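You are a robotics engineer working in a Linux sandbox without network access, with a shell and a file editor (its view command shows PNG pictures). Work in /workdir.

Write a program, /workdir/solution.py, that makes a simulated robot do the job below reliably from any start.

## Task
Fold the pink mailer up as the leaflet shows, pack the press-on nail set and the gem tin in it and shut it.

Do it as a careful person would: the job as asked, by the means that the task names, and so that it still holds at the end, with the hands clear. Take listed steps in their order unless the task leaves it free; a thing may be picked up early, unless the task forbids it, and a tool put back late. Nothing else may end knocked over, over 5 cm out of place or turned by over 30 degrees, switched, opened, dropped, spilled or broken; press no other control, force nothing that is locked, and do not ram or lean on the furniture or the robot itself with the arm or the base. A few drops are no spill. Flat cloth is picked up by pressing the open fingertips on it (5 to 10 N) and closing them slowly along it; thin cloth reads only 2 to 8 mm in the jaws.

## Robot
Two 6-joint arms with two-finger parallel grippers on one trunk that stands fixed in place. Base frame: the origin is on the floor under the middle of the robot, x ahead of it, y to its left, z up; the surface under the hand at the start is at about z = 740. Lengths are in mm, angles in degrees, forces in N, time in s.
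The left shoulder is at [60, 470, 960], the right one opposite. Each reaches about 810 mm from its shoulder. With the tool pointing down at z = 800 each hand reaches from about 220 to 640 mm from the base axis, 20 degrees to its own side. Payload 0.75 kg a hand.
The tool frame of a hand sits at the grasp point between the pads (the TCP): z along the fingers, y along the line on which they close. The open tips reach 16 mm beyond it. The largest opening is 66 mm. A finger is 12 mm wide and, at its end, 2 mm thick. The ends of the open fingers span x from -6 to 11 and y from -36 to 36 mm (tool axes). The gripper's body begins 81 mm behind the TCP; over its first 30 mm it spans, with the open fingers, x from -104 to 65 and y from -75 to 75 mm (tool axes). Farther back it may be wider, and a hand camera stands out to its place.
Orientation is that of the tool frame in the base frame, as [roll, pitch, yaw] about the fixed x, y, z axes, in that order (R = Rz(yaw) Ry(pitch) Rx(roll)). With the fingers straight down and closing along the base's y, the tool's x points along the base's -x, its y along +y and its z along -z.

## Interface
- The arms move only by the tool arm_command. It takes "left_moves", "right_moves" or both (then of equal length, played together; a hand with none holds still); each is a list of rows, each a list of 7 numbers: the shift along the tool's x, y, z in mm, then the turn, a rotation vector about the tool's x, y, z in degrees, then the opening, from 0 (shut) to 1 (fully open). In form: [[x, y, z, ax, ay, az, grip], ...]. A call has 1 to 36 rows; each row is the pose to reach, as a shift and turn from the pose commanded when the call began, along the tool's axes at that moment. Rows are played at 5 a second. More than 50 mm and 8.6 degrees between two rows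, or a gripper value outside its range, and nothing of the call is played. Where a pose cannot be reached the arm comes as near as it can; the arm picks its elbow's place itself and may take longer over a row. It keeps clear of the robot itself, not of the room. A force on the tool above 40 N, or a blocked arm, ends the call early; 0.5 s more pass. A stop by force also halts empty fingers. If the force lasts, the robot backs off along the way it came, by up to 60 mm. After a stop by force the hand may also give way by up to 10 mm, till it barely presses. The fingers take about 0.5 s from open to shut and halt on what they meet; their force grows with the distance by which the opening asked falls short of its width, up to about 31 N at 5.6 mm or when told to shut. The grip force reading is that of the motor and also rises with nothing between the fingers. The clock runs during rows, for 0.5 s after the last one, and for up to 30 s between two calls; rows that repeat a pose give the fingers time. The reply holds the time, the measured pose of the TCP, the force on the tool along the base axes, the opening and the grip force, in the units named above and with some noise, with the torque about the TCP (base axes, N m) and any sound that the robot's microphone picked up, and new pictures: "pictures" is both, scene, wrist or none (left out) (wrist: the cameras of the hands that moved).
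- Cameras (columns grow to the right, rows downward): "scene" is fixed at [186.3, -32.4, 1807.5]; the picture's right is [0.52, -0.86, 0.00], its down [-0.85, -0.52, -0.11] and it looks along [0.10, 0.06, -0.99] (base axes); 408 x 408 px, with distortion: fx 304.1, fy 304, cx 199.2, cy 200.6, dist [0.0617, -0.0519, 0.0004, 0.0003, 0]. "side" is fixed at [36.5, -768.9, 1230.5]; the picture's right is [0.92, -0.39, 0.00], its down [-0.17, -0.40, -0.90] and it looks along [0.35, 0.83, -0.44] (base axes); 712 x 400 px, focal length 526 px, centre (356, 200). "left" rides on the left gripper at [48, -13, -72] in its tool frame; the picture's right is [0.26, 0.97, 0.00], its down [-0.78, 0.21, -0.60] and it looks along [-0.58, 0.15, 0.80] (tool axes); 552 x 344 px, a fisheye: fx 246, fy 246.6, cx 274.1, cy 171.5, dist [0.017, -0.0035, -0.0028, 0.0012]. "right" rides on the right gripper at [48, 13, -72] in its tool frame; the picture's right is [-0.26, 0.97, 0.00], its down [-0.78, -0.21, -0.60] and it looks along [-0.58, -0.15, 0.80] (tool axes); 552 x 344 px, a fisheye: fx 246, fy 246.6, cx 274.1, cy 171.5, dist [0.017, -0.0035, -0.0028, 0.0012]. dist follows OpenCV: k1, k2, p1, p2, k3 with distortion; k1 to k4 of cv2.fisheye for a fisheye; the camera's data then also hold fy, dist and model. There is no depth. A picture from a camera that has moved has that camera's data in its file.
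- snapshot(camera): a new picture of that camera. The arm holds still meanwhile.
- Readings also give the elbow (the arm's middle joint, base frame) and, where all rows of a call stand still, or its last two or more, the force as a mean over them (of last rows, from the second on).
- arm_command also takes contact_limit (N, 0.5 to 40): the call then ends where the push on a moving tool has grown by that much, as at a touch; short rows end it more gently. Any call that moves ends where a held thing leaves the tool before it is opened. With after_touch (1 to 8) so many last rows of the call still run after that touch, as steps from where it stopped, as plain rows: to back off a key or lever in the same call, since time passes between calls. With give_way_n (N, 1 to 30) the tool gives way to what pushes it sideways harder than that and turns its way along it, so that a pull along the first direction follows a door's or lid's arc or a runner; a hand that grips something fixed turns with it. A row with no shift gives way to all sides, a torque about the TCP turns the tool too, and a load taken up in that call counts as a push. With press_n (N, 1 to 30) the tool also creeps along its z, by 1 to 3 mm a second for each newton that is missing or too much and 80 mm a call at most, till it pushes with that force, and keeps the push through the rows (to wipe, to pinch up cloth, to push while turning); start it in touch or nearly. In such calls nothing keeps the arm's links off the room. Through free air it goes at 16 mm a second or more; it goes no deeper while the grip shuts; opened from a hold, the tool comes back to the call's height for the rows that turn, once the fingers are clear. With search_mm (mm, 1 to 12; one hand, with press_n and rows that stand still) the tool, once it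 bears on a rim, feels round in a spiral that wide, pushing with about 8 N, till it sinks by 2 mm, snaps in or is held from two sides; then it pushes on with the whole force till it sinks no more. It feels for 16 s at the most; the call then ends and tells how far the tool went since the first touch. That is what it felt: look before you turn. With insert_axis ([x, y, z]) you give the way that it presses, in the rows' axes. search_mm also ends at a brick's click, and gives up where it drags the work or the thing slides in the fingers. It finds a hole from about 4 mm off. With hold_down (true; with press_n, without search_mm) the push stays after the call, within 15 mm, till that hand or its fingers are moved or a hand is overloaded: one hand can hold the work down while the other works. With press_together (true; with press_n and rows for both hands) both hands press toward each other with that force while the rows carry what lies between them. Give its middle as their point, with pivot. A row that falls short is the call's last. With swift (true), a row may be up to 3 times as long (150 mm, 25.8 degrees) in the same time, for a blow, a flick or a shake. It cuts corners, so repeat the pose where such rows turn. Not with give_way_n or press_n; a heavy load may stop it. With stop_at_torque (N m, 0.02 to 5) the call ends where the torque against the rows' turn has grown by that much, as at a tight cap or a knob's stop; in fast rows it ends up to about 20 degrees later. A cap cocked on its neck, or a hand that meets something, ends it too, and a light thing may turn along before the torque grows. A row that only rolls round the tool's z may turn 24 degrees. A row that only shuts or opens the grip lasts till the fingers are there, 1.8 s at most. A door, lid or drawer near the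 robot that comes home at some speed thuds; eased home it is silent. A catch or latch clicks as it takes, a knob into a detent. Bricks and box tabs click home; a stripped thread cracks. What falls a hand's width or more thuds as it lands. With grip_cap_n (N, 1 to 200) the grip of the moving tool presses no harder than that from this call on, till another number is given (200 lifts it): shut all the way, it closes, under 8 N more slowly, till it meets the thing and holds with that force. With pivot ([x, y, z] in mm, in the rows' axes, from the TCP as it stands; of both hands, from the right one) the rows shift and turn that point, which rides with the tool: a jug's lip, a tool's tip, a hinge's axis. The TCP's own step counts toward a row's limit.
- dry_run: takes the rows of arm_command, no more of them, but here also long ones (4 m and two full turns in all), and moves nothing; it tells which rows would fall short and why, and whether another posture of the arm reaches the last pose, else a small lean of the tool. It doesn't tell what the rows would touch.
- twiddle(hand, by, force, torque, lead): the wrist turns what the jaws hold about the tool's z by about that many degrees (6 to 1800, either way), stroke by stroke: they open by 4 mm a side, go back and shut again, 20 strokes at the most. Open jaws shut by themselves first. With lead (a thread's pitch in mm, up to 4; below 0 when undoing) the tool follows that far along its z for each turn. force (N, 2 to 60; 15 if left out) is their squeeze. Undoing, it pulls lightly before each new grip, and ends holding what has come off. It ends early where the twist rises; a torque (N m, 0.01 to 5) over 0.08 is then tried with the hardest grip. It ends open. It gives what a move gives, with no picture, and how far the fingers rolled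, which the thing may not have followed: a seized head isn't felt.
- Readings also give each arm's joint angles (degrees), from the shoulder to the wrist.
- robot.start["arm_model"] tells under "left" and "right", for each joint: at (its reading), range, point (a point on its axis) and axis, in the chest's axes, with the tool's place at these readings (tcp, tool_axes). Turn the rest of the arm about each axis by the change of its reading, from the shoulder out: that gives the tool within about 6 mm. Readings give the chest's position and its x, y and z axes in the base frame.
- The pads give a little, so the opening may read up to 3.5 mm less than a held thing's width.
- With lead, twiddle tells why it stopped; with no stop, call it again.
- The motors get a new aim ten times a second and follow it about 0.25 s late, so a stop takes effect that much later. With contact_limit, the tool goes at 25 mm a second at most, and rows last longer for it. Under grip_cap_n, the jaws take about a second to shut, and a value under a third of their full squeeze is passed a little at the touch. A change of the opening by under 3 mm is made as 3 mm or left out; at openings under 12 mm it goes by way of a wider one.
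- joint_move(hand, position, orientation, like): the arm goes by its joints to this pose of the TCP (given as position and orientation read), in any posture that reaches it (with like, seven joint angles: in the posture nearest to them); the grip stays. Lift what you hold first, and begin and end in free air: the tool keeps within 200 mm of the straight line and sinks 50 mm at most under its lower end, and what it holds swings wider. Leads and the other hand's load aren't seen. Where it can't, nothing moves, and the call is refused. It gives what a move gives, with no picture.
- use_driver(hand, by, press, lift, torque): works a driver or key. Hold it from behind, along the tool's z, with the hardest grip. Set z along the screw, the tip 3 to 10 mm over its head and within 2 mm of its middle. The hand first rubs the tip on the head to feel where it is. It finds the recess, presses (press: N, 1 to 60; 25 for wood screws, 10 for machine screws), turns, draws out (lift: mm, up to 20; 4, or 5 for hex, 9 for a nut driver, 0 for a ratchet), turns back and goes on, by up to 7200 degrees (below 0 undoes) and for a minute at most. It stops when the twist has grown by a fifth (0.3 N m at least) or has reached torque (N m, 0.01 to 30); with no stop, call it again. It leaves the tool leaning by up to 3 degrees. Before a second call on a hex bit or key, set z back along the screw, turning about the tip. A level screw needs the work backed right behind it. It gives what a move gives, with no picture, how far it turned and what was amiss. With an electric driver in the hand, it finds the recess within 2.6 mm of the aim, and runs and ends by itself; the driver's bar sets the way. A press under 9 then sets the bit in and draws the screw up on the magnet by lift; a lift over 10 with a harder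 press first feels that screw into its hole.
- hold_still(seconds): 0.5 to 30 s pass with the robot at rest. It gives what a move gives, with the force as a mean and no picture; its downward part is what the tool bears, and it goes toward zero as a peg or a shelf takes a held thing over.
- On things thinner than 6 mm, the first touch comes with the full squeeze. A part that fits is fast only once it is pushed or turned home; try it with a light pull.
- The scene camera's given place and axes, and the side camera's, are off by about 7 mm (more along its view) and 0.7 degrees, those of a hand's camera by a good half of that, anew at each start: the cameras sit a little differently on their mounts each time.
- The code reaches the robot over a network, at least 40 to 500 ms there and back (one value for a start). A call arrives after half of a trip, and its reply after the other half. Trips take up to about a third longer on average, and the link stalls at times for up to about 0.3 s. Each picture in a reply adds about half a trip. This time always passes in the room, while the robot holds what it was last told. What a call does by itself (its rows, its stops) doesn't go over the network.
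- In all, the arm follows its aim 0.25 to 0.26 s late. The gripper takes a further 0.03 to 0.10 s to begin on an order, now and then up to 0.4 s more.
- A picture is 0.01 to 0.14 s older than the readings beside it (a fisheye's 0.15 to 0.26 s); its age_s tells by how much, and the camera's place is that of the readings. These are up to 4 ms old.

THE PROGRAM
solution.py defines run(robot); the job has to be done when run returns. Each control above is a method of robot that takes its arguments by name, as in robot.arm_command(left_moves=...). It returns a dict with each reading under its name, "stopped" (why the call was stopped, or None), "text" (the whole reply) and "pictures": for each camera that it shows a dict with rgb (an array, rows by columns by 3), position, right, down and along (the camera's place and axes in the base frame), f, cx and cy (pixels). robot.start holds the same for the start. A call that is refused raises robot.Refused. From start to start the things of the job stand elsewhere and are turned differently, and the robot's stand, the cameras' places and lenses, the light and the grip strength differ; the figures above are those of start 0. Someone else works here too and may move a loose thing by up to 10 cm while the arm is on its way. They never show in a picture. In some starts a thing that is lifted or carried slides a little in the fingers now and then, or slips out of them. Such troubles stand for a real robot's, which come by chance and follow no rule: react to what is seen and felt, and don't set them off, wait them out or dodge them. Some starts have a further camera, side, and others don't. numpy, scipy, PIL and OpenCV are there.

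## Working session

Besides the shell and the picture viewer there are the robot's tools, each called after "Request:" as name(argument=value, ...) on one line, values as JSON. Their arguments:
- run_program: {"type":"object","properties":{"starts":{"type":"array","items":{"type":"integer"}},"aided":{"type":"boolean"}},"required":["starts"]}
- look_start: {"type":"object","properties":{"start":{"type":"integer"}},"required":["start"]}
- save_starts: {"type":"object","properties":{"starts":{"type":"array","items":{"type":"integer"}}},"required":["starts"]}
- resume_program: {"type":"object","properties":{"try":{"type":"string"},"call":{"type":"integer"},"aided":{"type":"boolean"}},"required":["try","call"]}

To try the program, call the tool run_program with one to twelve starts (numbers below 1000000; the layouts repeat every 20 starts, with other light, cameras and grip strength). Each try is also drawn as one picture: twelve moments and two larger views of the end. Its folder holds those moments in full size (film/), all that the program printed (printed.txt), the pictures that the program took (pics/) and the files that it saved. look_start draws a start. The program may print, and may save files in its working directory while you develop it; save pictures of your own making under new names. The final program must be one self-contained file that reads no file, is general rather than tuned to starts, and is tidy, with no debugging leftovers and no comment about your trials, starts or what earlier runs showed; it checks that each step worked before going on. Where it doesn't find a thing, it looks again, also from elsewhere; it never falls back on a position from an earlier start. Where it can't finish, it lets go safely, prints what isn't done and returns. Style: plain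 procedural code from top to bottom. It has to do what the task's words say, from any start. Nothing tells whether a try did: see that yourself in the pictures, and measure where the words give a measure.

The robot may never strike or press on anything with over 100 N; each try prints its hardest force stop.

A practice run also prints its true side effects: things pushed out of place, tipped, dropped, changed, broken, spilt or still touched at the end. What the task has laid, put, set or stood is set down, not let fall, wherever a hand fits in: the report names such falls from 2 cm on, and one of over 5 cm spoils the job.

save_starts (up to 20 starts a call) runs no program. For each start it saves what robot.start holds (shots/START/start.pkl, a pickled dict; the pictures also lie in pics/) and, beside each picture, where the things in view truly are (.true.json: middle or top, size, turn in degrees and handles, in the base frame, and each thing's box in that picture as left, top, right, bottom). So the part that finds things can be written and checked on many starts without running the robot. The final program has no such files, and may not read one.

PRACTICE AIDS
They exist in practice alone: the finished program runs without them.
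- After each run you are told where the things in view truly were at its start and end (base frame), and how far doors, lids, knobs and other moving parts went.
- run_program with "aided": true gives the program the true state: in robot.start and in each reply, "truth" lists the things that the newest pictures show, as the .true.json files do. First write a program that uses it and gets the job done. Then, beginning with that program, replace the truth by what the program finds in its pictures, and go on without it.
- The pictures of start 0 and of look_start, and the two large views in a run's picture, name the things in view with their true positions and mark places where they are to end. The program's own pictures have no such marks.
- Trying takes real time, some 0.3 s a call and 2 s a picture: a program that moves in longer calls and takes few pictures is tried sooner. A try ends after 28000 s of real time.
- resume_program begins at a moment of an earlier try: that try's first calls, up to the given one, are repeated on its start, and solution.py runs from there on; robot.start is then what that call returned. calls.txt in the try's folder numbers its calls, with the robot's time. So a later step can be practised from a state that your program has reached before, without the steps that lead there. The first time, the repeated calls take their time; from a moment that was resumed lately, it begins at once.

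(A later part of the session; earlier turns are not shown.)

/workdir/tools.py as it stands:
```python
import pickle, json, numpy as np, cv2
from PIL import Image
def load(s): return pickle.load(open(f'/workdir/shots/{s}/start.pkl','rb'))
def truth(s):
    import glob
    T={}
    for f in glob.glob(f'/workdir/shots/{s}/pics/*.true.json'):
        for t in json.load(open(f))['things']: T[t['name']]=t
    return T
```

View /workdir/v/s0_side.png

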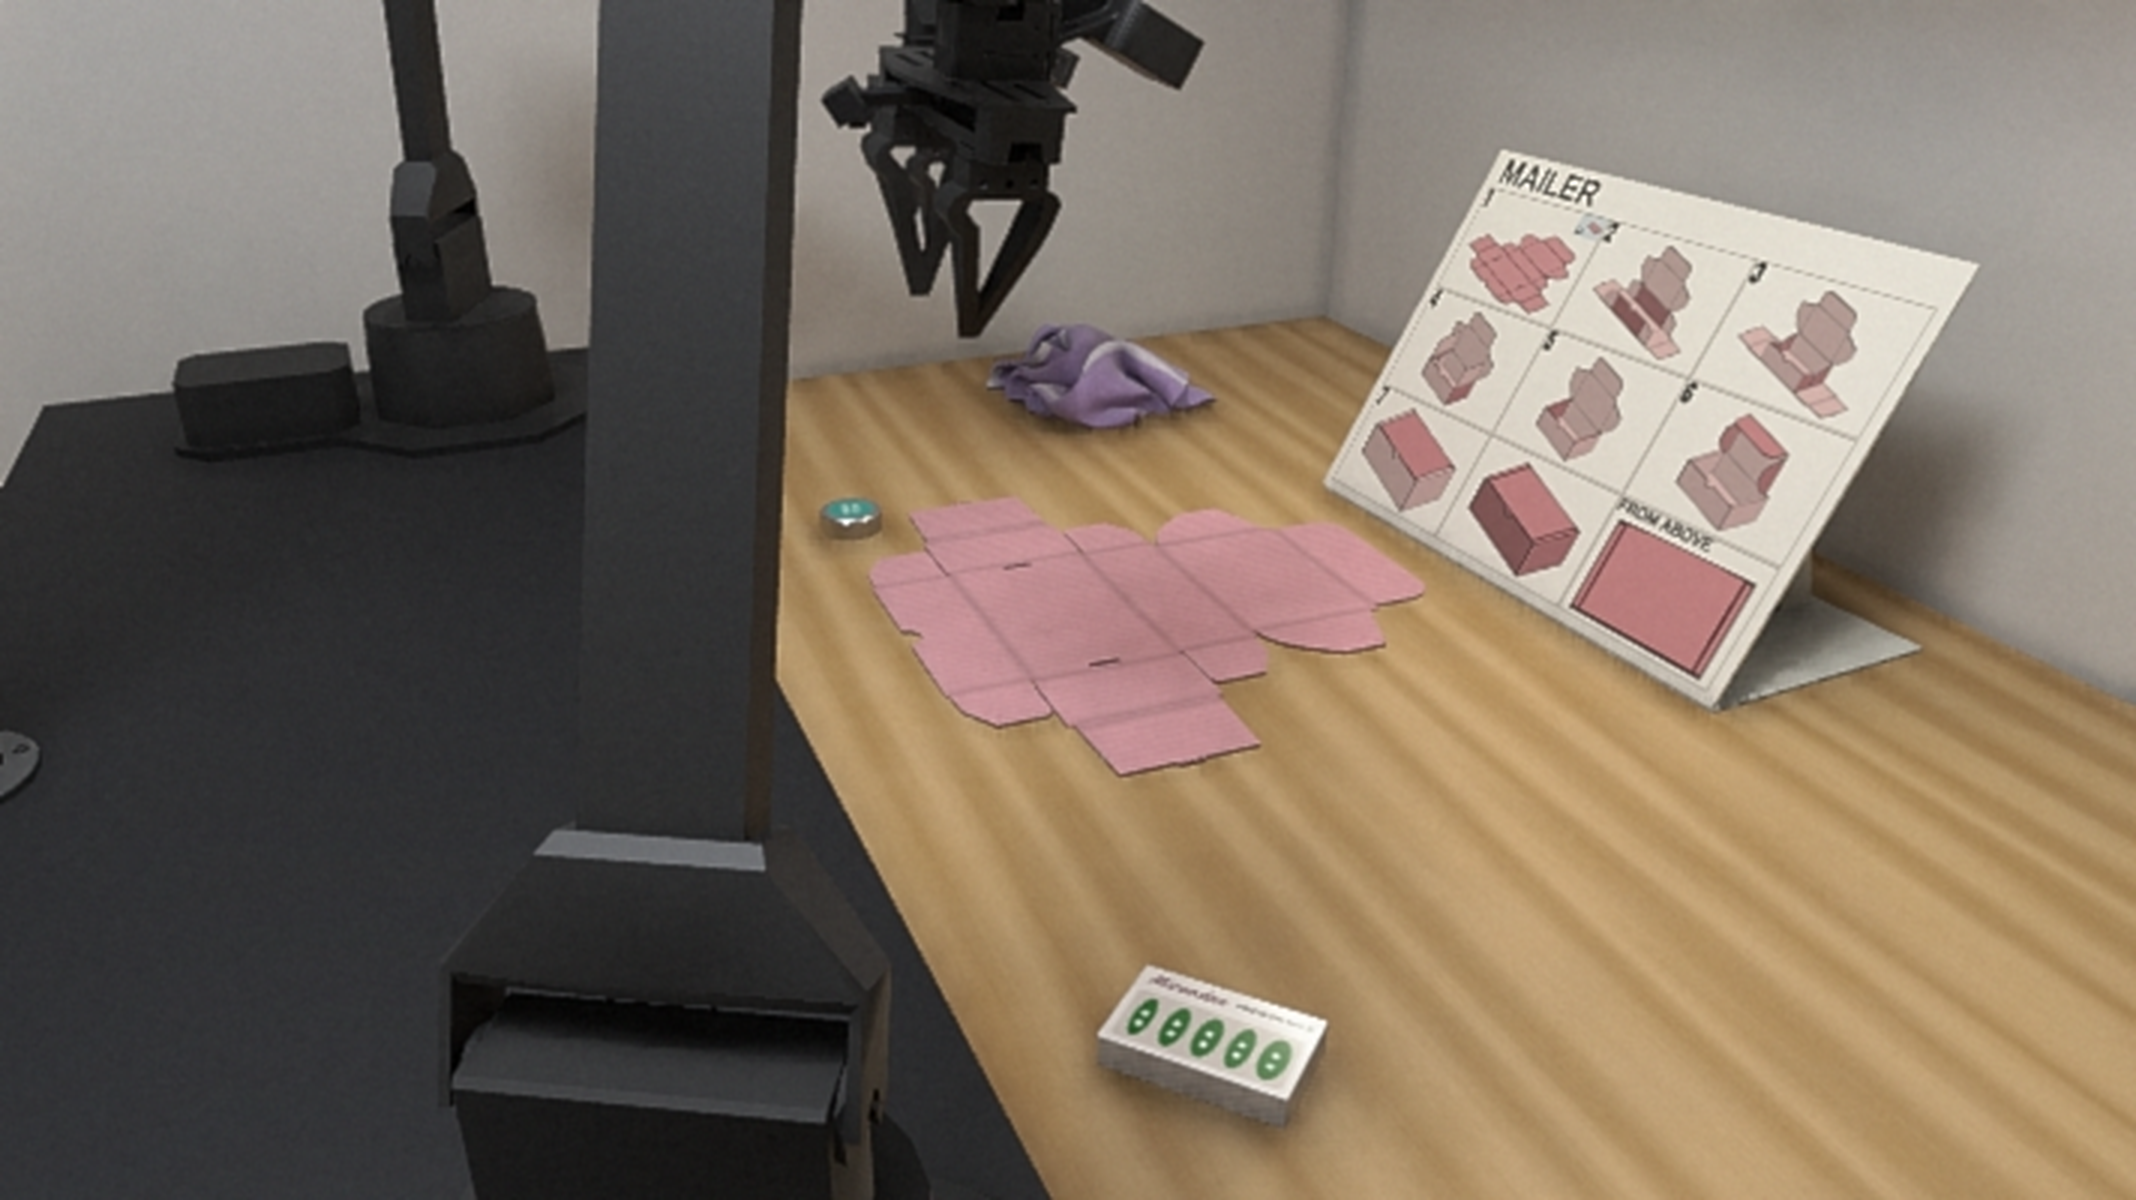

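View /workdir/v/s0_scene.png

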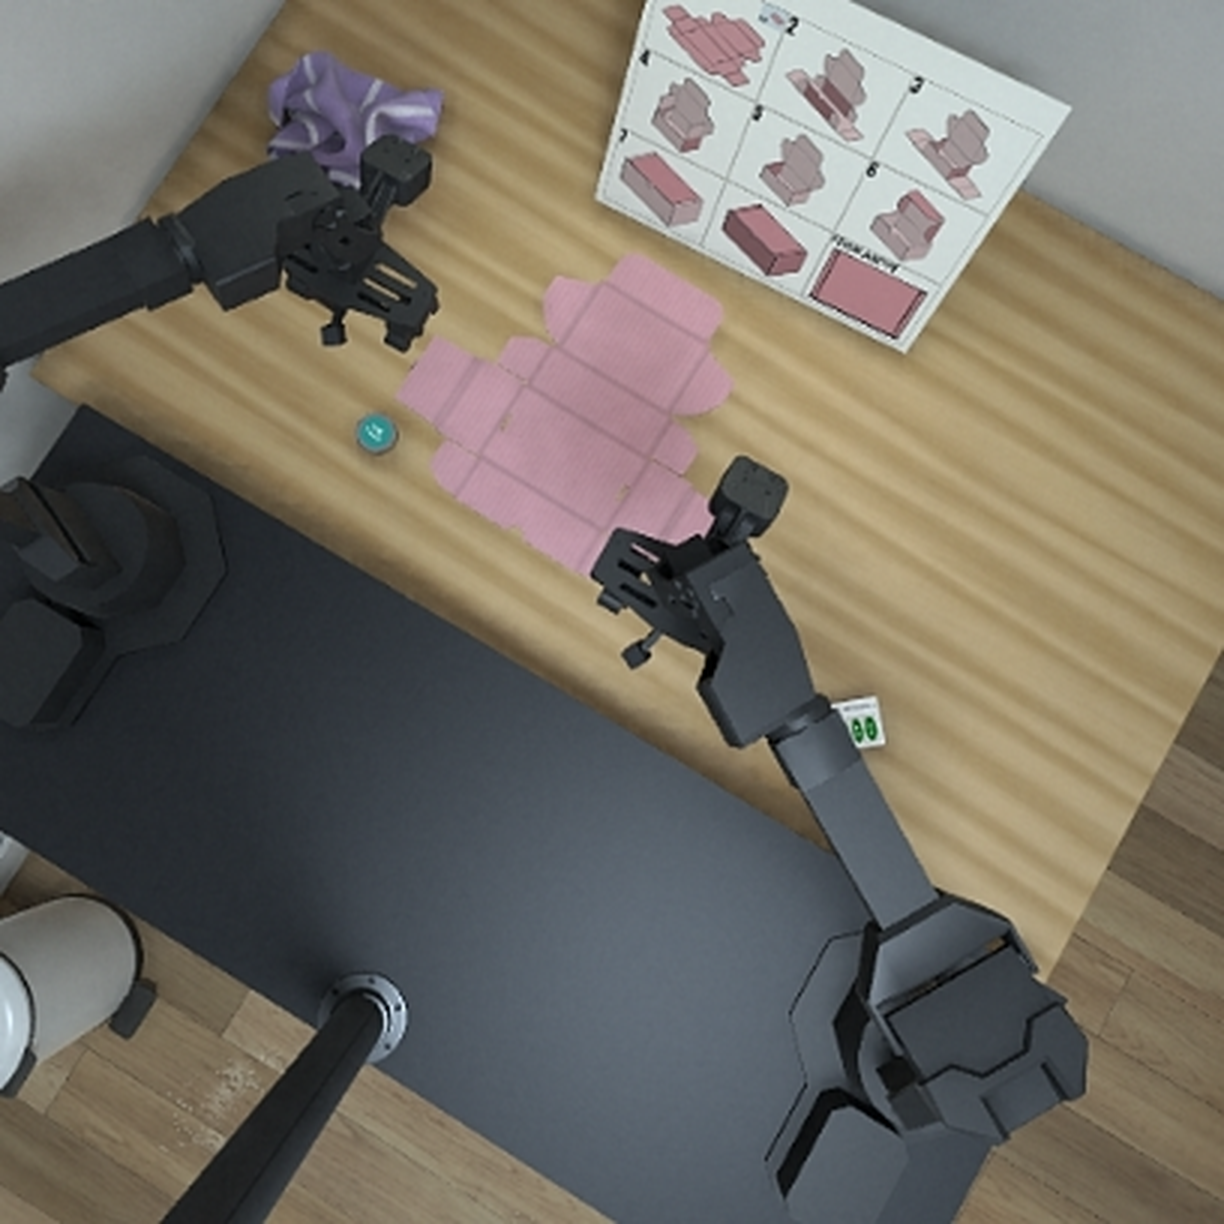

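View /workdir/v/s0_right.png

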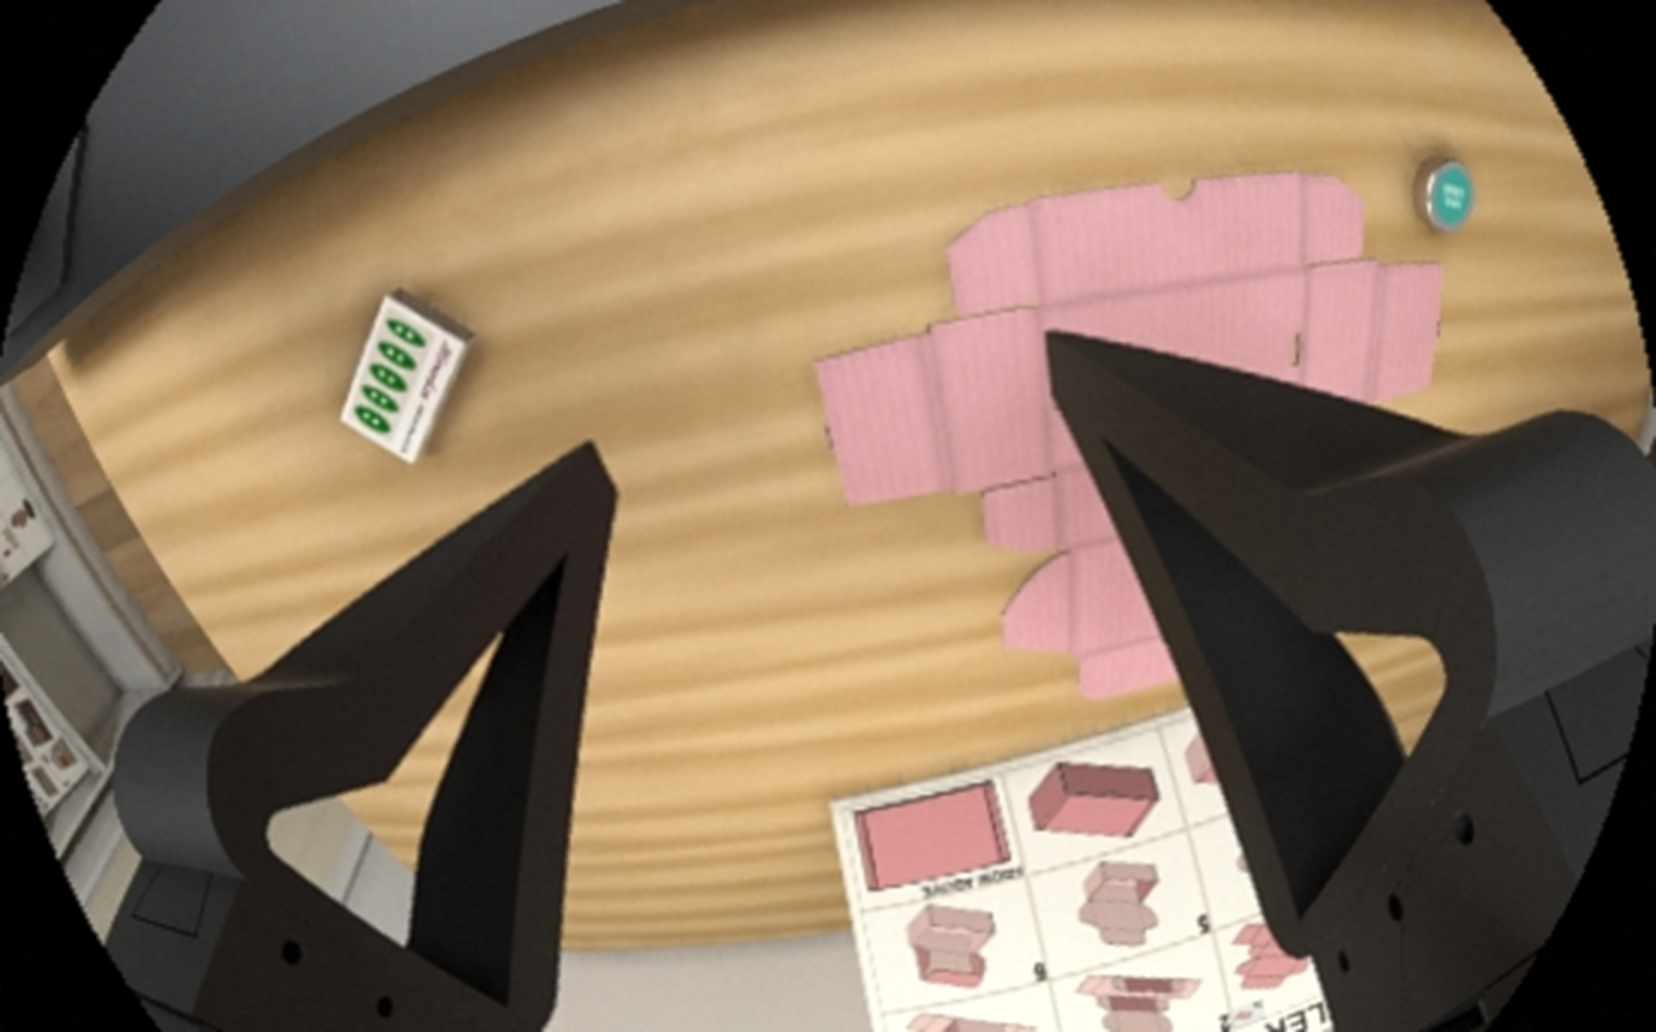

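```bash
cd /workdir; python3 -c "
from tools import *
from collections import defaultdict
acc=defaultdict(lambda: defaultdict(list))
for s in range(20):
    T=truth(s)
    m=T['pink mailer']; c=np.array(m['centre'])
    # refine yaw from the pivots
    a=np.radians(m['yaw']+90)
    if 'pink mailer left inner wall' in T and 'pink mailer right inner wall' in T:
        v=np.array(T['pink mailer left inner wall']['handles'][0])-np.array(T['pink mailer right inner wall']['handles'][0]); a=np.arctan2(v[1],v[0])-np.pi/2
    R=np.array([[np.cos(a),-np.sin(a),0],[np.sin(a),np.cos(a),0],[0,0,1]])
    for n,t in T.items():
        if n.startswith('pink mailer '):
            for k in ['centre','pivot','top']:
                if k in t: acc[n][k].append(R.T@(np.array(t[k])-c))
            if 'handles' in t:
                for i,h in enumerate(t['handles']): acc[n]['h%d'%i].append(R.T@(np.array(h)-c))
            if 'axis' in t: acc[n]['axis'].append(R.T@np.array(t['axis'])); acc[n]['so'].append(t['shut_open']);acc[n]['now'].append(t['now'])
    print(s,c,round(np.degrees(a),1),T.get('purple towel'))
np.set_printoptions(precision=1,suppress=True)
for n in sorted(acc):
    print(n,len(acc[n]['centre']),{k:str(np.mean(v,0)) for k,v in acc[n].items() if len(v)}, 'sd',np.std(acc[n]['pivot'],0) if len(acc[n]['pivot']) else '')
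"
python3 -c "
from tools import *
ims=[]
for s in range(20):
    im=load(s)['pictures']['scene']['rgb']; ims.append(cv2.resize(im,(380,380)))
Image.fromarray(np.vstack([np.hstack(ims[i*5:i*5+5]) for i in range(4)])).save('v/all_scene.png')
for s in range(20):
    p=load(s)['pictures']; print(s,p['scene']['position'],p['scene']['rgb'].shape,p['scene']['f'],p['side']['position'],p['side']['f'],p['left']['f'],p['left']['rgb'].shape)
"
```

```text
0 [415. 143. 741.] -0.8 None
1 [404.   8. 741.] 31.0 None
2 [307. -19. 741.] 11.6 None
3 [353. 129. 741.] 29.0 None
4 [322.  29. 741.] -13.6 None
5 [382. -37. 741.] -53.0 None
6 [394. 128. 741.] 45.0 {'name': 'purple towel', 'centre': [618.0, 564.0, 763.0], 'corners': [[547.0, 643.0, 744.0], [569.0, 486.0, 761.0], [729.0, 507.0, 743.0], [674.0, 652.0, 771.0]], 'top_z': 808.0, 'own_corners': [[540.0, 628.0, 743.0], [612.0, 511.0, 742.0], [729.0, 507.0, 743.0], [584.0, 646.0, 751.0]], 'lies_open': 0.25, 'box': [279, 137, 362, 216]}
7 [437. 182. 741.] 25.5 None
8 [ 395. -107.  741.] -34.0 None
9 [345.  79. 741.] -4.1 None
10 [386.  30. 741.] 22.0 None
11 [355. -54. 741.] 34.0 None
12 [371. 172. 741.] -19.9 None
13 [343.  93. 741.] -25.4 {'name': 'purple towel', 'centre': [568.0, 564.0, 763.0], 'corners': [[497.0, 643.0, 744.0], [519.0, 486.0, 761.0], [679.0, 507.0, 743.0], [624.0, 652.0, 771.0]], 'top_z': 808.0, 'own_corners': [[490.0, 628.0, 743.0], [562.0, 511.0, 742.0], [679.0, 507.0, 743.0], [534.0, 646.0, 751.0]], 'lies_open': 0.25, 'box': [313, 118, 426, 206]}
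14 [386.  74. 741.] -22.4 None
15 [355. -55. 741.] 2.9 None
16 [375.   3. 741.] 28.0 None
17 [406. 109. 741.] 14.6 None
18 [347.  48. 741.] 8.2 None
19 [415. 125. 741.] 21.9 None
pink mailer back wall 16 {'centre': '[81.   0.2  0. ]', 'pivot': '[51.5  0.2  0. ]', 'axis': '[-0. -1.  0.]', 'so': '[90.  0.]', 'now': '0.0'} sd [0.4 0.5 0. ]
pink mailer front wall 17 {'centre': '[-80.8   0.    0. ]', 'pivot': '[-51.6   0.2   0. ]', 'axis': '[0. 1. 0.]', 'so': '[90.  0.]', 'now': '0.0'} sd [0.3 0.4 0. ]
pink mailer inside 0 {'top': '[4.  0.3 2. ]'} sd 
pink mailer left back ear 15 {'centre': '[ 79.5 107.4   0. ]', 'pivot': '[81.8 85.   0. ]', 'h0': '[ 75.6 124.3   0. ]', 'axis': '[ 1. -0.  0.]', 'so': '[90.  0.]', 'now': '0.0'} sd [0.4 0.4 0. ]
pink mailer left front ear 16 {'centre': '[-79.5 107.5   0. ]', 'pivot': '[-81.8  84.9   0. ]', 'h0': '[-75.7 124.5   0. ]', 'axis': '[ 1. -0.  0.]', 'so': '[90.  0.]', 'now': '0.0'} sd [0.4 0.5 0. ]
pink mailer left inner wall 19 {'centre': '[ -0.1 183.    0. ]', 'pivot': '[  0.  154.1   0. ]', 'h0': '[  0.  204.4   0. ]', 'axis': '[ 1. -0.  0.]', 'so': '[90.  0.]', 'now': '0.0'} sd [0.5 0.4 0. ]
pink mailer left lid wing 14 {'centre': '[160.6  98.4   0. ]', 'pivot': '[158.6  77.1   0. ]', 'h0': '[170.7 118.9   0. ]', 'axis': '[ 1. -0.  0.]', 'so': '[90.  0.]', 'now': '0.0'} sd [0.5 0.6 0. ]
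pink mailer left outer wall 19 {'centre': '[ -0.1 118.1   0. ]', 'pivot': '[ 0.1 88.4  0. ]', 'axis': '[ 1. -0.  0.]', 'so': '[90.  0.]', 'now': '0.0'} sd [0.4 0.3 0. ]
pink mailer left wall top 19 {'centre': '[ -0.1 151.    0. ]', 'pivot': '[ -0.1 147.3   0. ]', 'axis': '[ 1. -0.  0.]', 'so': '[90.  0.]', 'now': '0.0'} sd [0.6 0.4 0. ]
pink mailer lid 7 {'centre': '[160.5  -0.1   0. ]', 'pivot': '[110.7   0.    0. ]', 'axis': '[-0. -1.  0.]', 'so': '[90.  0.]', 'now': '0.0'} sd [0.3 0.7 0. ]
pink mailer right back ear 13 {'centre': '[  79.6 -107.3    0. ]', 'pivot': '[ 81.7 -84.7   0. ]', 'h0': '[  75.7 -124.1    0. ]', 'axis': '[-1.  0.  0.]', 'so': '[90.  0.]', 'now': '0.0'} sd [0.5 0.5 0. ]
pink mailer right front ear 19 {'centre': '[ -79.9 -107.4    0. ]', 'pivot': '[-81.7 -84.8   0. ]', 'h0': '[ -75.7 -124.4    0. ]', 'axis': '[-1.  0.  0.]', 'so': '[90.  0.]', 'now': '0.0'} sd [0.3 0.5 0. ]
pink mailer right inner wall 15 {'centre': '[   0.1 -182.7    0. ]', 'pivot': '[  -0. -154.    0.]', 'h0': '[  -0.  -204.2    0. ]', 'axis': '[-1.  0.  0.]', 'so': '[90.  0.]', 'now': '0.0'} sd [0.5 0.2 0. ]
pink mailer right lid wing 9 {'centre': '[160.7 -98.2   0. ]', 'pivot': '[158.8 -76.9   0. ]', 'h0': '[ 170.7 -119.     0. ]', 'axis': '[-1.  0.  0.]', 'so': '[90.  0.]', 'now': '0.0'} sd [0.5 0.6 0. ]
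pink mailer right outer wall 19 {'centre': '[  -0. -118.    0.]', 'pivot': '[ -0.1 -88.2   0. ]', 'axis': '[-1.  0.  0.]', 'so': '[90.  0.]', 'now': '0.0'} sd [0.5 0.4 0. ]
pink mailer right wall top 16 {'centre': '[  -0.  -150.8    0. ]', 'pivot': '[   0.  -147.2    0. ]', 'axis': '[-1.  0.  0.]', 'so': '[90.  0.]', 'now': '0.0'} sd [0.5 0.3 0. ]
pink mailer tuck flap 5 {'centre': '[236.1  -0.5   0. ]', 'pivot': '[210.   -0.2   0. ]', 'h0': '[254.   -0.3   0. ]', 'axis': '[-0. -1.  0.]', 'so': '[90.  0.]', 'now': '0.0'} sd [0.2 1.3 0. ]
0 [ 186.3  -32.4 1807.5] (408, 408, 3) 304.1 [  36.5 -768.9 1230.5] 526.1 246.0 (344, 552, 3)
1 [ 148.6 -118.5 1775. ] (408, 408, 3) 343.6 [  63.6 -691.6 1287.6] 549.5 246.0 (344, 552, 3)
2 [  -8.3  -48.8 1788.1] (408, 408, 3) 339.0 [ 210.4 -860.6 1212.7] 548.0 246.0 (344, 552, 3)
3 [ 284.4  -49.8 1827.9] (408, 408, 3) 336.6 [ 124.1 -820.6 1076.3] 549.5 246.0 (344, 552, 3)
4 [  88.4  -46.5 1764.7] (408, 408, 3) 398.0 [ 443.9 -895.4 1079.5] 549.5 246.0 (344, 552, 3)
5 [ 247.3 -257.3 1789. ] (408, 408, 3) 305.3 [   25.4 -1206.1  1229.4] 549.5 246.0 (344, 552, 3)
6 [ 263.5   75.  1852.1] (408, 408, 3) 367.7 [ 596.9 -822.8 1204. ] 549.5 246.0 (344, 552, 3)
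7 [ 363.2 -259.4 1754.9] (408, 408, 3) 405.4 [ 211.2 -724.3 1245.2] 525.8 246.0 (344, 552, 3)
8 [ 256.7  -59.  1837.7] (408, 408, 3) 366.0 [  49.8 -914.1 1112.1] 549.5 246.0 (344, 552, 3)
9 [-107.7  151.  2086.7] (408, 408, 3) 550.6 [ 701.5 -758.  1101.6] 549.5 246.0 (344, 552, 3)
10 [ -62.5  115.  2079.2] (408, 408, 3) 550.6 [ 590.  -811.1 1087.8] 549.5 246.0 (344, 552, 3)
11 [ 112.7 -150.1 1760.7] (408, 408, 3) 304.1 [  193.1 -1162.2  1312.2] 549.5 246.0 (344, 552, 3)
12 [ 140.2   96.  2163.4] (408, 408, 3) 520.5 [-288.4 -443.  1176.2] 549.5 246.0 (344, 552, 3)
13 [ 231.6  248.7 1822.7] (408, 408, 3) 391.4 [-300.6 -479.7 1273.5] 549.5 246.0 (344, 552, 3)
14 [ 303.9 -115.  1809.1] (408, 408, 3) 302.6 [  310.4 -1198.2  1121.7] 549.5 246.0 (344, 552, 3)
15 [ 174.  -219.8 1797.9] (408, 408, 3) 286.8 [   8.5 -894.1 1106.3] 549.5 246.0 (344, 552, 3)
16 [ 128.8   55.5 1808.9] (408, 408, 3) 313.3 [ 315.  -846.9 1227.6] 527.3 246.0 (344, 552, 3)
17 [ 224.6  144.3 1802.4] (408, 408, 3) 329.4 [ 455.1 -781.  1157. ] 549.5 246.0 (344, 552, 3)
18 [  20.6 -104.2 1739.8] (408, 408, 3) 352.6 [  43.  -767.9 1281.3] 549.5 246.0 (344, 552, 3)
19 [ 219.6   71.5 1847.7] (408, 408, 3) 455.1 [  -91.7 -1044.1  1325.2] 549.5 246.0 (344, 552, 3)
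```

View /workdir/v/all_scene.png

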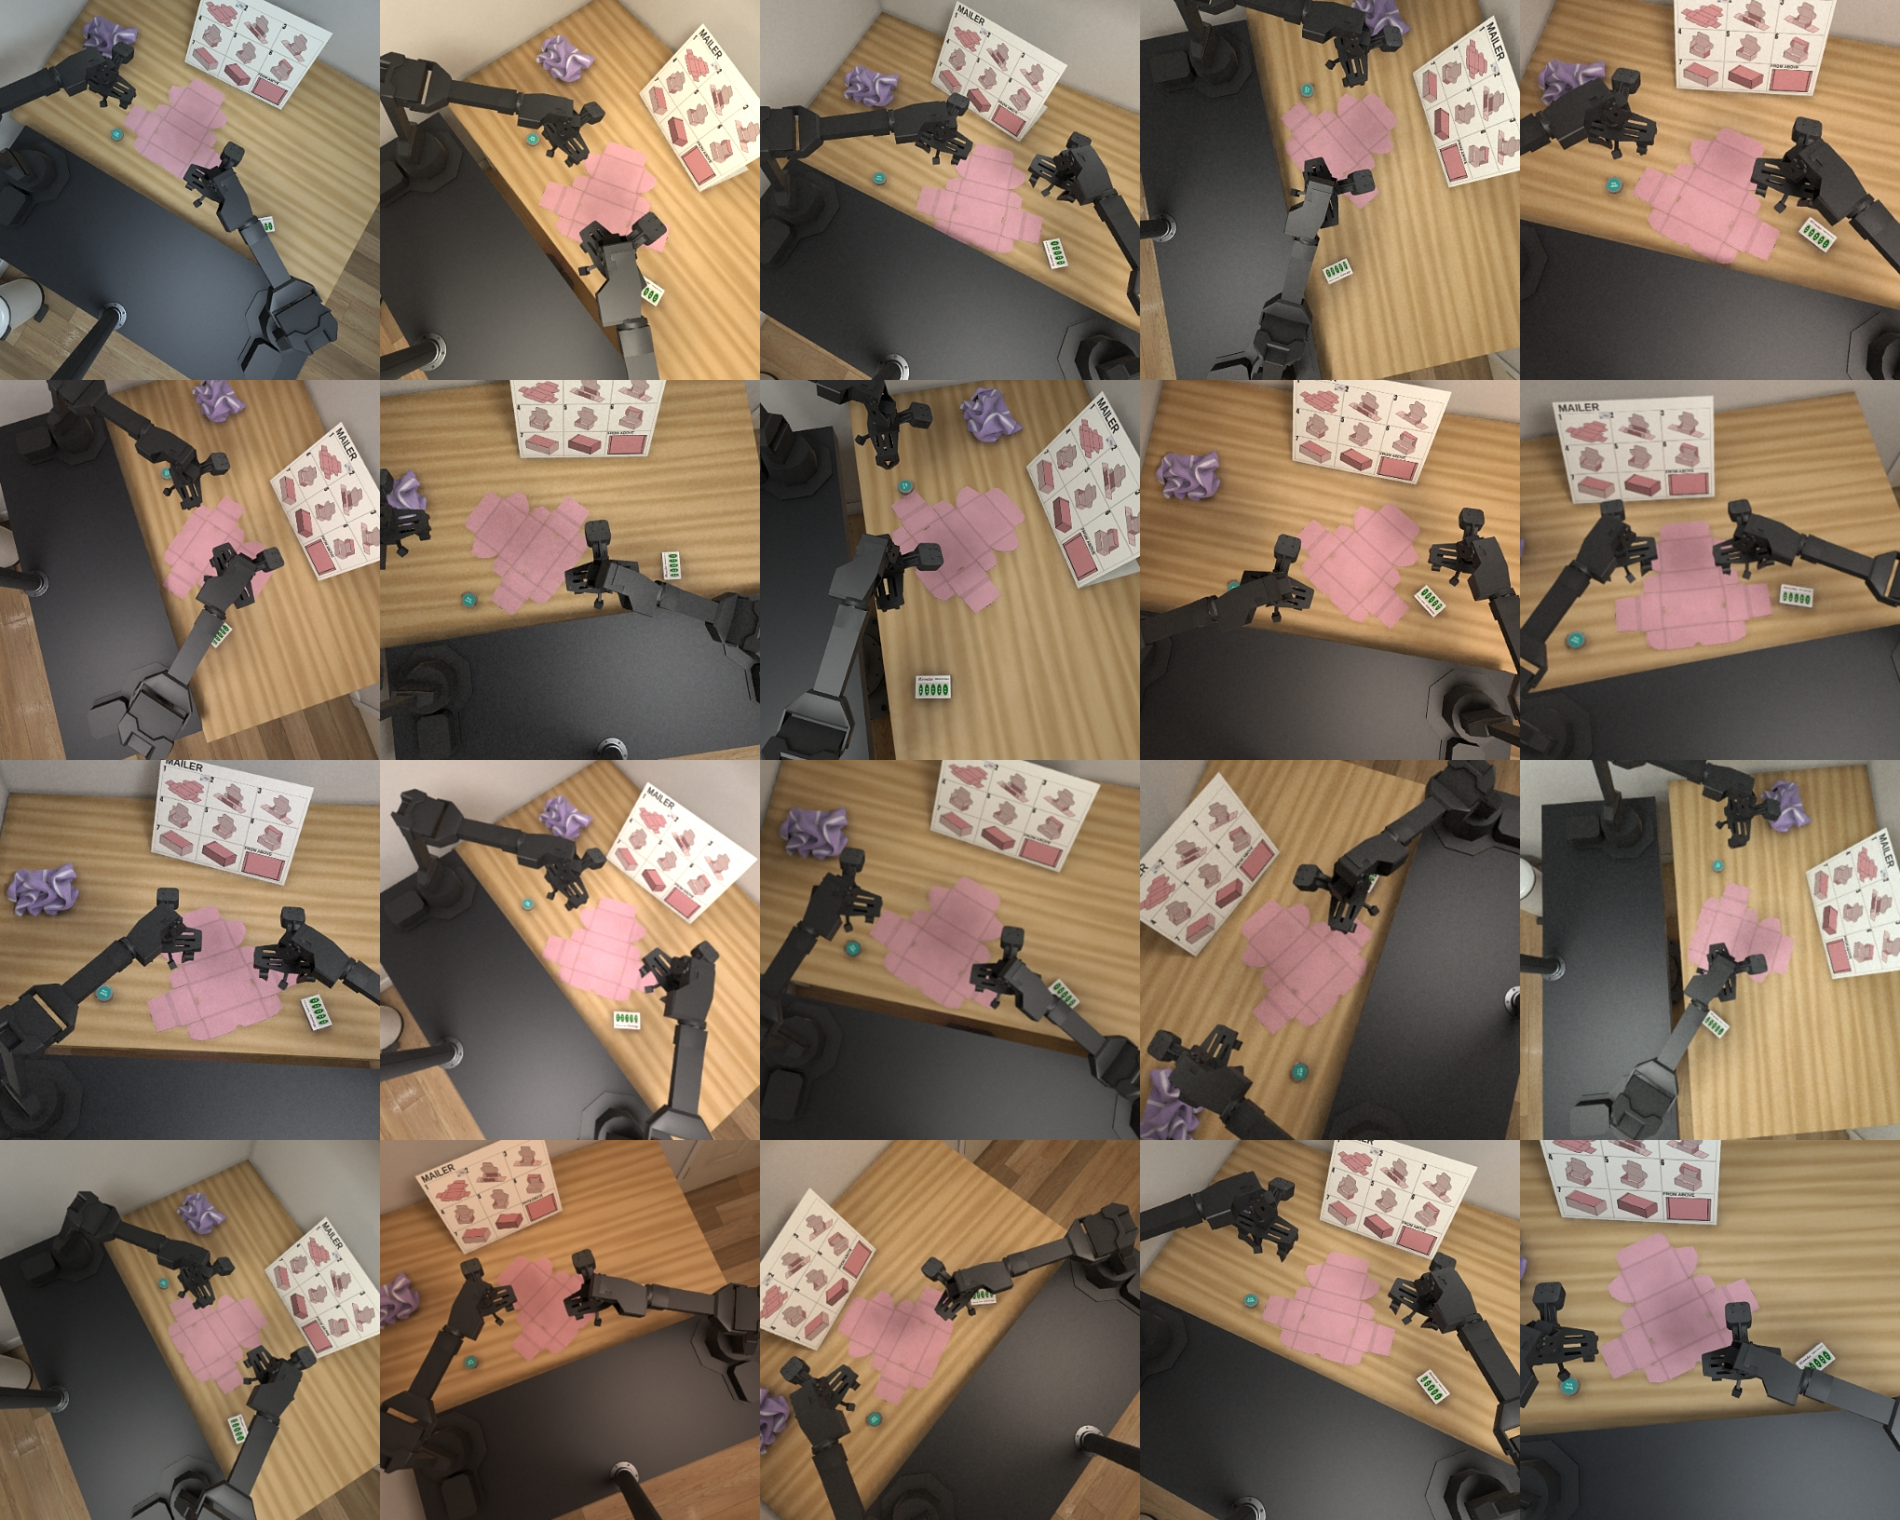

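```bash
cd /workdir; pip list 2>/dev/null | head -40; cat > lib0.py <<'E'
import numpy as np, cv2, pickle, time, os
from scipy.spatial.transform import Rotation as Rot
np.set_printoptions(precision=1, suppress=True, linewidth=200)
S = {}
def rpy(o): return Rot.from_euler('xyz', o, degrees=True).as_matrix()
def rv(v): return Rot.from_rotvec(np.asarray(v, float), degrees=True).as_matrix()
def torv(R): return Rot.from_matrix(R).as_rotvec(degrees=True)
DOWN = rpy([180, 0, 180])
def pose(h, r=None):
    r = r or S['r']
    return np.array(r[h + '_position'], float), rpy(r[h + '_orientation'])
def init(robot):
    S['robot'] = robot; S['r'] = robot.start; S['log'] = []
    S['cmd'] = {h: list(pose(h)) + [robot.start[h + '_opening'] / 66.1] for h in ('left', 'right')}
def rows_for(h, wps, n=None, step=30, astep=6):
    p0, R0, g0 = S['cmd'][h]
    out = []; p, R, g = p0, R0, g0
    for (p1, R1, g1) in wps:
        p1 = np.array(p1, float)
        w = torv(R.T @ R1)
        k = n or max(1, int(np.ceil(max(np.linalg.norm(p1 - p) / step, np.linalg.norm(w) / astep))))
        for i in range(1, k + 1):
            out.append((p + (p1 - p) * i / k, R @ rv(w * i / k), g1))
        p, R, g = p1, R1, g1
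    return out
def play(L=None, Rr=None, pictures='none', **kw):
    seq = {h: s for h, s in (('left', L), ('right', Rr)) if s}
    n = max(len(s) for s in seq.values())
    for h in seq: seq[h] = seq[h] + [seq[h][-1]] * (n - len(seq[h]))
    for i in range(0, n, 36):
        a = {}
        for h, s in seq.items():
            p0, R0, _ = S['cmd'][h]
            a[h + '_moves'] = [[float(x) for x in list(R0.T @ (p - p0)) + list(torv(R0.T @ R)) + [min(1, max(0, g))]] for p, R, g in s[i:i + 36]]
        r = S['robot'].arm_command(pictures=pictures if i + 36 >= n else 'none', **a, **kw)
        S['r'] = r
        for h, s in seq.items(): S['cmd'][h] = list(s[min(i + 35, n - 1)])
        S['log'].append((dict(S['cmd']), {k: v for k, v in r.items()}))
        if r['stopped']:
            print('STOPPED', r['stopped']); break
    return r
def go(left=None, right=None, step=30, astep=6, **kw):
    return play(rows_for('left', left, step=step, astep=astep) if left else None, rows_for('right', right, step=step, astep=astep) if right else None, **kw)
def show(tag=''):
    r = S['r']
    for h in ('left', 'right'):
        p, R = pose(h); c = S['cmd'][h]
        print(tag, h, 't', r['time'], 'p', p, 'err', p - c[0], 'rerr', torv(R @ c[1].T), 'F', r[h + '_force'], 'op', r[h + '_opening'])
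def snap(c):
    r = S['robot'].snapshot(camera=c); S['log'].append((dict(S['cmd']), dict(r))); return r
def dump(): pickle.dump(S['log'], open('log.pkl', 'wb'))
E
cat > e1.py <<'E'
def run(robot):
    init(robot)
    print(os.getcwd(), os.listdir('.'), [m for m in dir(robot) if m[0]!='_'])
    r=go(left=[([400,330,900],DOWN,1)], right=[([400,-100,900],DOWN,1)],pictures='both'); print(r['text']); print(r.keys()); show()
    r=robot.hold_still(seconds=2); S['r']=r; print(r['text']); show()
    r=snap('side'); print(r['text'], r.keys())
    r=go(left=[([350,450,950],DOWN,1)], right=[([600,60,900],rv([0,-25,0])@DOWN@rv([0,0,180]),1)][:0] or [([640,100,930],rv([0,-10,0])@DOWN,1)],pictures='wrist'); show()
    r=go(right=[([660,200,930],rv([0,-10,0])@DOWN,1)],pictures='wrist'); show()
    r=go(right=[([400,-100,900],DOWN,0)],pictures='wrist'); show()
    r=go(right=[([400,-200,790],DOWN,0)],pictures='wrist'); show()
    r=go(right=[([400,-200,740],DOWN,0)],step=5,pictures='wrist',contact_limit=5); print(r['text']); show()
    r=robot.hold_still(seconds=1); S['r']=r; show()
    r=snap('side')
    r=robot.arm_command(right_moves=[[0,0,0,0,0,0,0]]*2,pictures='none'); S['r']=r; show()
    r=robot.arm_command(right_moves=[[0,0,-20,0,0,0,0]]*2,pictures='none'); S['r']=r; show()
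    r=robot.dry_run(right_moves=[[0,0,-20,0,0,0,0],[-600,0,0,0,0,0,0]]); print(r)
    dump()
E
cat lib0.py e1.py > solution.py
```

```text
(no output)
```

Request:
run_program(starts=[0], aided=true)

```text
start 0: the program ran to its end; ended at 17 s after 13 calls; force stops 0; side effects: none; picture: runs/002_start0/film.png
truly, at the start (base frame, mm): pink mailer middle [415.0, 143.0, 741.0], turned -91.0 degrees; press-on nail set middle [307.0, -295.0, 748.0], turned -49.0 degrees; pink mailer inside top [419.0, 143.0, 743.0], turned -91.0 degrees; gem tin middle [323.0, 345.0, 748.0], turned -101.0 degrees; pink mailer left inner wall middle [417.0, 326.0, 741.0], turned to -0.0 degrees (shut 90.0, open 0.0); pink mailer left wall top middle [417.0, 294.0, 741.0], turned to -0.0 degrees (shut 90.0, open 0.0); pink mailer left outer wall middle [416.0, 261.0, 741.0], turned to -0.0 degrees (shut 90.0, open 0.0); pink mailer left front ear middle [337.0, 251.0, 741.0], turned to -0.0 degrees (shut 90.0, open 0.0); pink mailer left back ear middle [496.0, 249.0, 741.0], turned to 0.0 degrees (shut 90.0, open 0.0); pink mailer front wall middle [334.0, 144.0, 741.0], turned to 0.0 degrees (shut 90.0, open 0.0); pink mailer right front ear middle [333.0, 37.0, 741.0], turned to -0.0 degrees (shut 90.0, open 0.0); pink mailer left lid wing middle [577.0, 239.0, 741.0], turned to 0.0 degrees (shut 90.0, open 0.0); pink mailer back wall middle [496.0, 142.0, 741.0], turned to -0.0 degrees (shut 90.0, open 0.0); pink mailer right inner wall middle [412.0, -40.0, 741.0], turned to -0.0 degrees (shut 90.0, open 0.0); pink mailer right wall top middle [412.0, -8.0, 741.0], turned to -0.0 degrees (shut 90.0, open 0.0); pink mailer right outer wall middle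 [413.0, 25.0, 741.0], turned to -0.0 degrees (shut 90.0, open 0.0)
truly, at the end (base frame, mm): pink mailer middle [415.0, 143.0, 741.0], turned -91.0 degrees; press-on nail set middle [307.0, -295.0, 748.0], turned -49.0 degrees; pink mailer inside top [419.0, 143.0, 743.0], turned -91.0 degrees; gem tin middle [323.0, 345.0, 748.0], turned -101.0 degrees; pink mailer left inner wall middle [417.0, 326.0, 741.0], turned to -0.0 degrees (shut 90.0, open 0.0); pink mailer left wall top middle [417.0, 294.0, 741.0], turned to -0.0 degrees (shut 90.0, open 0.0); pink mailer left outer wall middle [416.0, 261.0, 741.0], turned to -0.0 degrees (shut 90.0, open 0.0); pink mailer left front ear middle [337.0, 251.0, 741.0], turned to -0.0 degrees (shut 90.0, open 0.0); pink mailer left back ear middle [496.0, 249.0, 741.0], turned to 0.0 degrees (shut 90.0, open 0.0); purple towel middle [618.0, 564.0, 763.0], its own corners [[540.0, 628.0, 743.0], [612.0, 511.0, 742.0], [729.0, 507.0, 743.0], [584.0, 646.0, 751.0]], 25% lying open; pink mailer front wall middle [334.0, 144.0, 741.0], turned to 0.0 degrees (shut 90.0, open 0.0); pink mailer left lid wing middle [577.0, 239.0, 741.0], turned to 0.0 degrees (shut 90.0, open 0.0); pink mailer back wall middle [496.0, 142.0, 741.0], turned to -0.0 degrees (shut 90.0, open 0.0); pink mailer lid middle [575.0, 141.0, 741.0], turned to -0.0 degrees (shut 90.0, open 0.0); pink mailer right front ear middle [333.0, 37.0, 741.0], turned to -0.0 degrees (shut 90.0, open 0.0); pink mailer right inner wall middle [412.0, -40.0, 741.0], turned to -0.0 degrees (shut 90.0, open 0.0)
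truly, parts that move: pink mailer left inner wall turns from 90 (shut) to 0 (open) degrees: -0 at the start, -0 to -0 on the way, -0 at the end; pink mailer left wall top turns from 90 (shut) to 0 (open) degrees: -0 at the start, -0 to -0 on the way, -0 at the end; pink mailer left outer wall turns from 90 (shut) to 0 (open) degrees: -0 at the start, -0 to -0 on the way, -0 at the end; pink mailer left front ear turns from 90 (shut) to 0 (open) degrees: -0 at the start, -0 to -0 on the way, -0 at the end; pink mailer left back ear turns from 90 (shut) to 0 (open) degrees: 0 at the start, 0 to 0 on the way, 0 at the end; pink mailer front wall turns from 90 (shut) to 0 (open) degrees: 0 at the start, 0 to 0 on the way, 0 at the end; pink mailer right front ear turns from 90 (shut) to 0 (open) degrees: -0 at the start, -0 to -0 on the way, -0 at the end; pink mailer left lid wing turns from 90 (shut) to 0 (open) degrees: 0 at the start, 0 to 0 on the way, 0 at the end
0, 741.0]], 'moves': 'turns', 'axis': [1.0, -0.01, 0.0], 'pivot': [417.0, 297.0, 741.0], 'now': -0.0, 'shut_open': [90.0, 0.0]}, {'name': 'pink mailer left wall top', 'centre': [417.0, 294.0, 741.0], 'moves': 'turns', 'axis': [1.0, -0.01, 0.0], 'pivot': [417.0, 290.0, 741.0], 'now': -0.0, 'shut_open': [90.0, 0.0]}, {'name': 'pink mailer left outer wall', 'centre': [416.0, 261.0, 741.0], 'moves': 'turns', 'axis': [1.0, -0.01, 0.0], 'pivot': [416.0, 231.0, 741.0], 'now': -0.0, 'shut_open': [90.0, 0.0]}, {'name': 'pink mailer left front ear', 'centre': [337.0, 251.0, 741.0], 'handles': [[341.0, 268.0, 741.0]], 'moves': 'turns', 'axis': [1.0, -0.01, 0.0], 'pivot': [334.0, 229.0, 741.0], 'now': -0.0, 'shut_open': [90.0, 0.0]}, {'name': 'pink mailer left back ear', 'centre': [496.0, 249.0, 741.0], 'handles': [[492.0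, 266.0, 741.0]], 'moves': 'turns', 'axis': [1.0, -0.01, 0.0], 'pivot': [498.0, 227.0, 741.0], 'now': 0.0, 'shut_open': [90.0, 0.0]}, {'name': 'purple towel', 'centre': [618.0, 564.0, 763.0], 'corners': [[547.0, 643.0, 744.0], [569.0, 486.0, 761.0], [729.0, 507.0, 743.0], [674.0, 652.0, 771.0]], 'top_z': 808.0, 'own_corners': [[540.0, 628.0, 743.0], [612.0, 511.0, 742.0], [729.0, 507.0, 743.0], [584.0, 646.0, 751.0]], 'lies_open': 0.25}, {'name': 'pink mailer front wall', 'centre': [334.0, 144.0, 741.0], 'moves': 'turns', 'axis': [0.01, 1.0, 0.0], 'pivot': [363.0, 144.0, 741.0], 'now': 0.0, 'shut_open': [90.0, 0.0]}, {'name': 'pink mailer left lid wing', 'centre': [577.0, 239.0, 741.0], 'handles': [[587.0, 259.0, 741.0]], 'moves': 'turns', 'axis': [1.0, -0.01, 0.0], 'pivot': [574.0, 218.0, 741.0], 'now': 0.0, 'shut_open': [90.0, 0.0]}, {'name': 'pink mailer back wall', 'centre': [496.0, 142.0, 741.0], 'moves': 'turns', 'axis': [-0.01, -1.0, 0.0], 'pivot': [466.0, 142.0, 741.0], 'now': -0.0, 'shut_open': [90.0, 0.0]}, {'name': 'pink mailer lid', 'centre': [575.0, 141.0, 741.0], 'moves': 'turns', 'axis': [-0.01, -1.0, 0.0], 'pivot': [525.0, 141.0, 741.0], 'now': -0.0, 'shut_open': [90.0, 0.0]}, {'name': 'pink mailer right front ear', 'centre': [333.0, 37.0, 741.0], 'handles': [[337.0, 20.0, 741.0]], 'moves': 'turns', 'axis': [-1.0, 0.01, 0.0], 'pivot': [332.0, 59.0, 741.0], 'now': -0.0, 'shut_open': [90.0, 0.0]}, {'name': 'pink mailer right inner wall', 'centre': [412.0, -40.0, 741.0], 'handles': [[412.0, -61.0, 741.0]], 'moves': 'turns', 'axis': [-1.0, 0.01, 0.0], 'pivot': [412.0, -11.0, 741.0], 'now': -0.0, 'shut_open': [90.0, 0.0]}], 'pictures': {}}
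```

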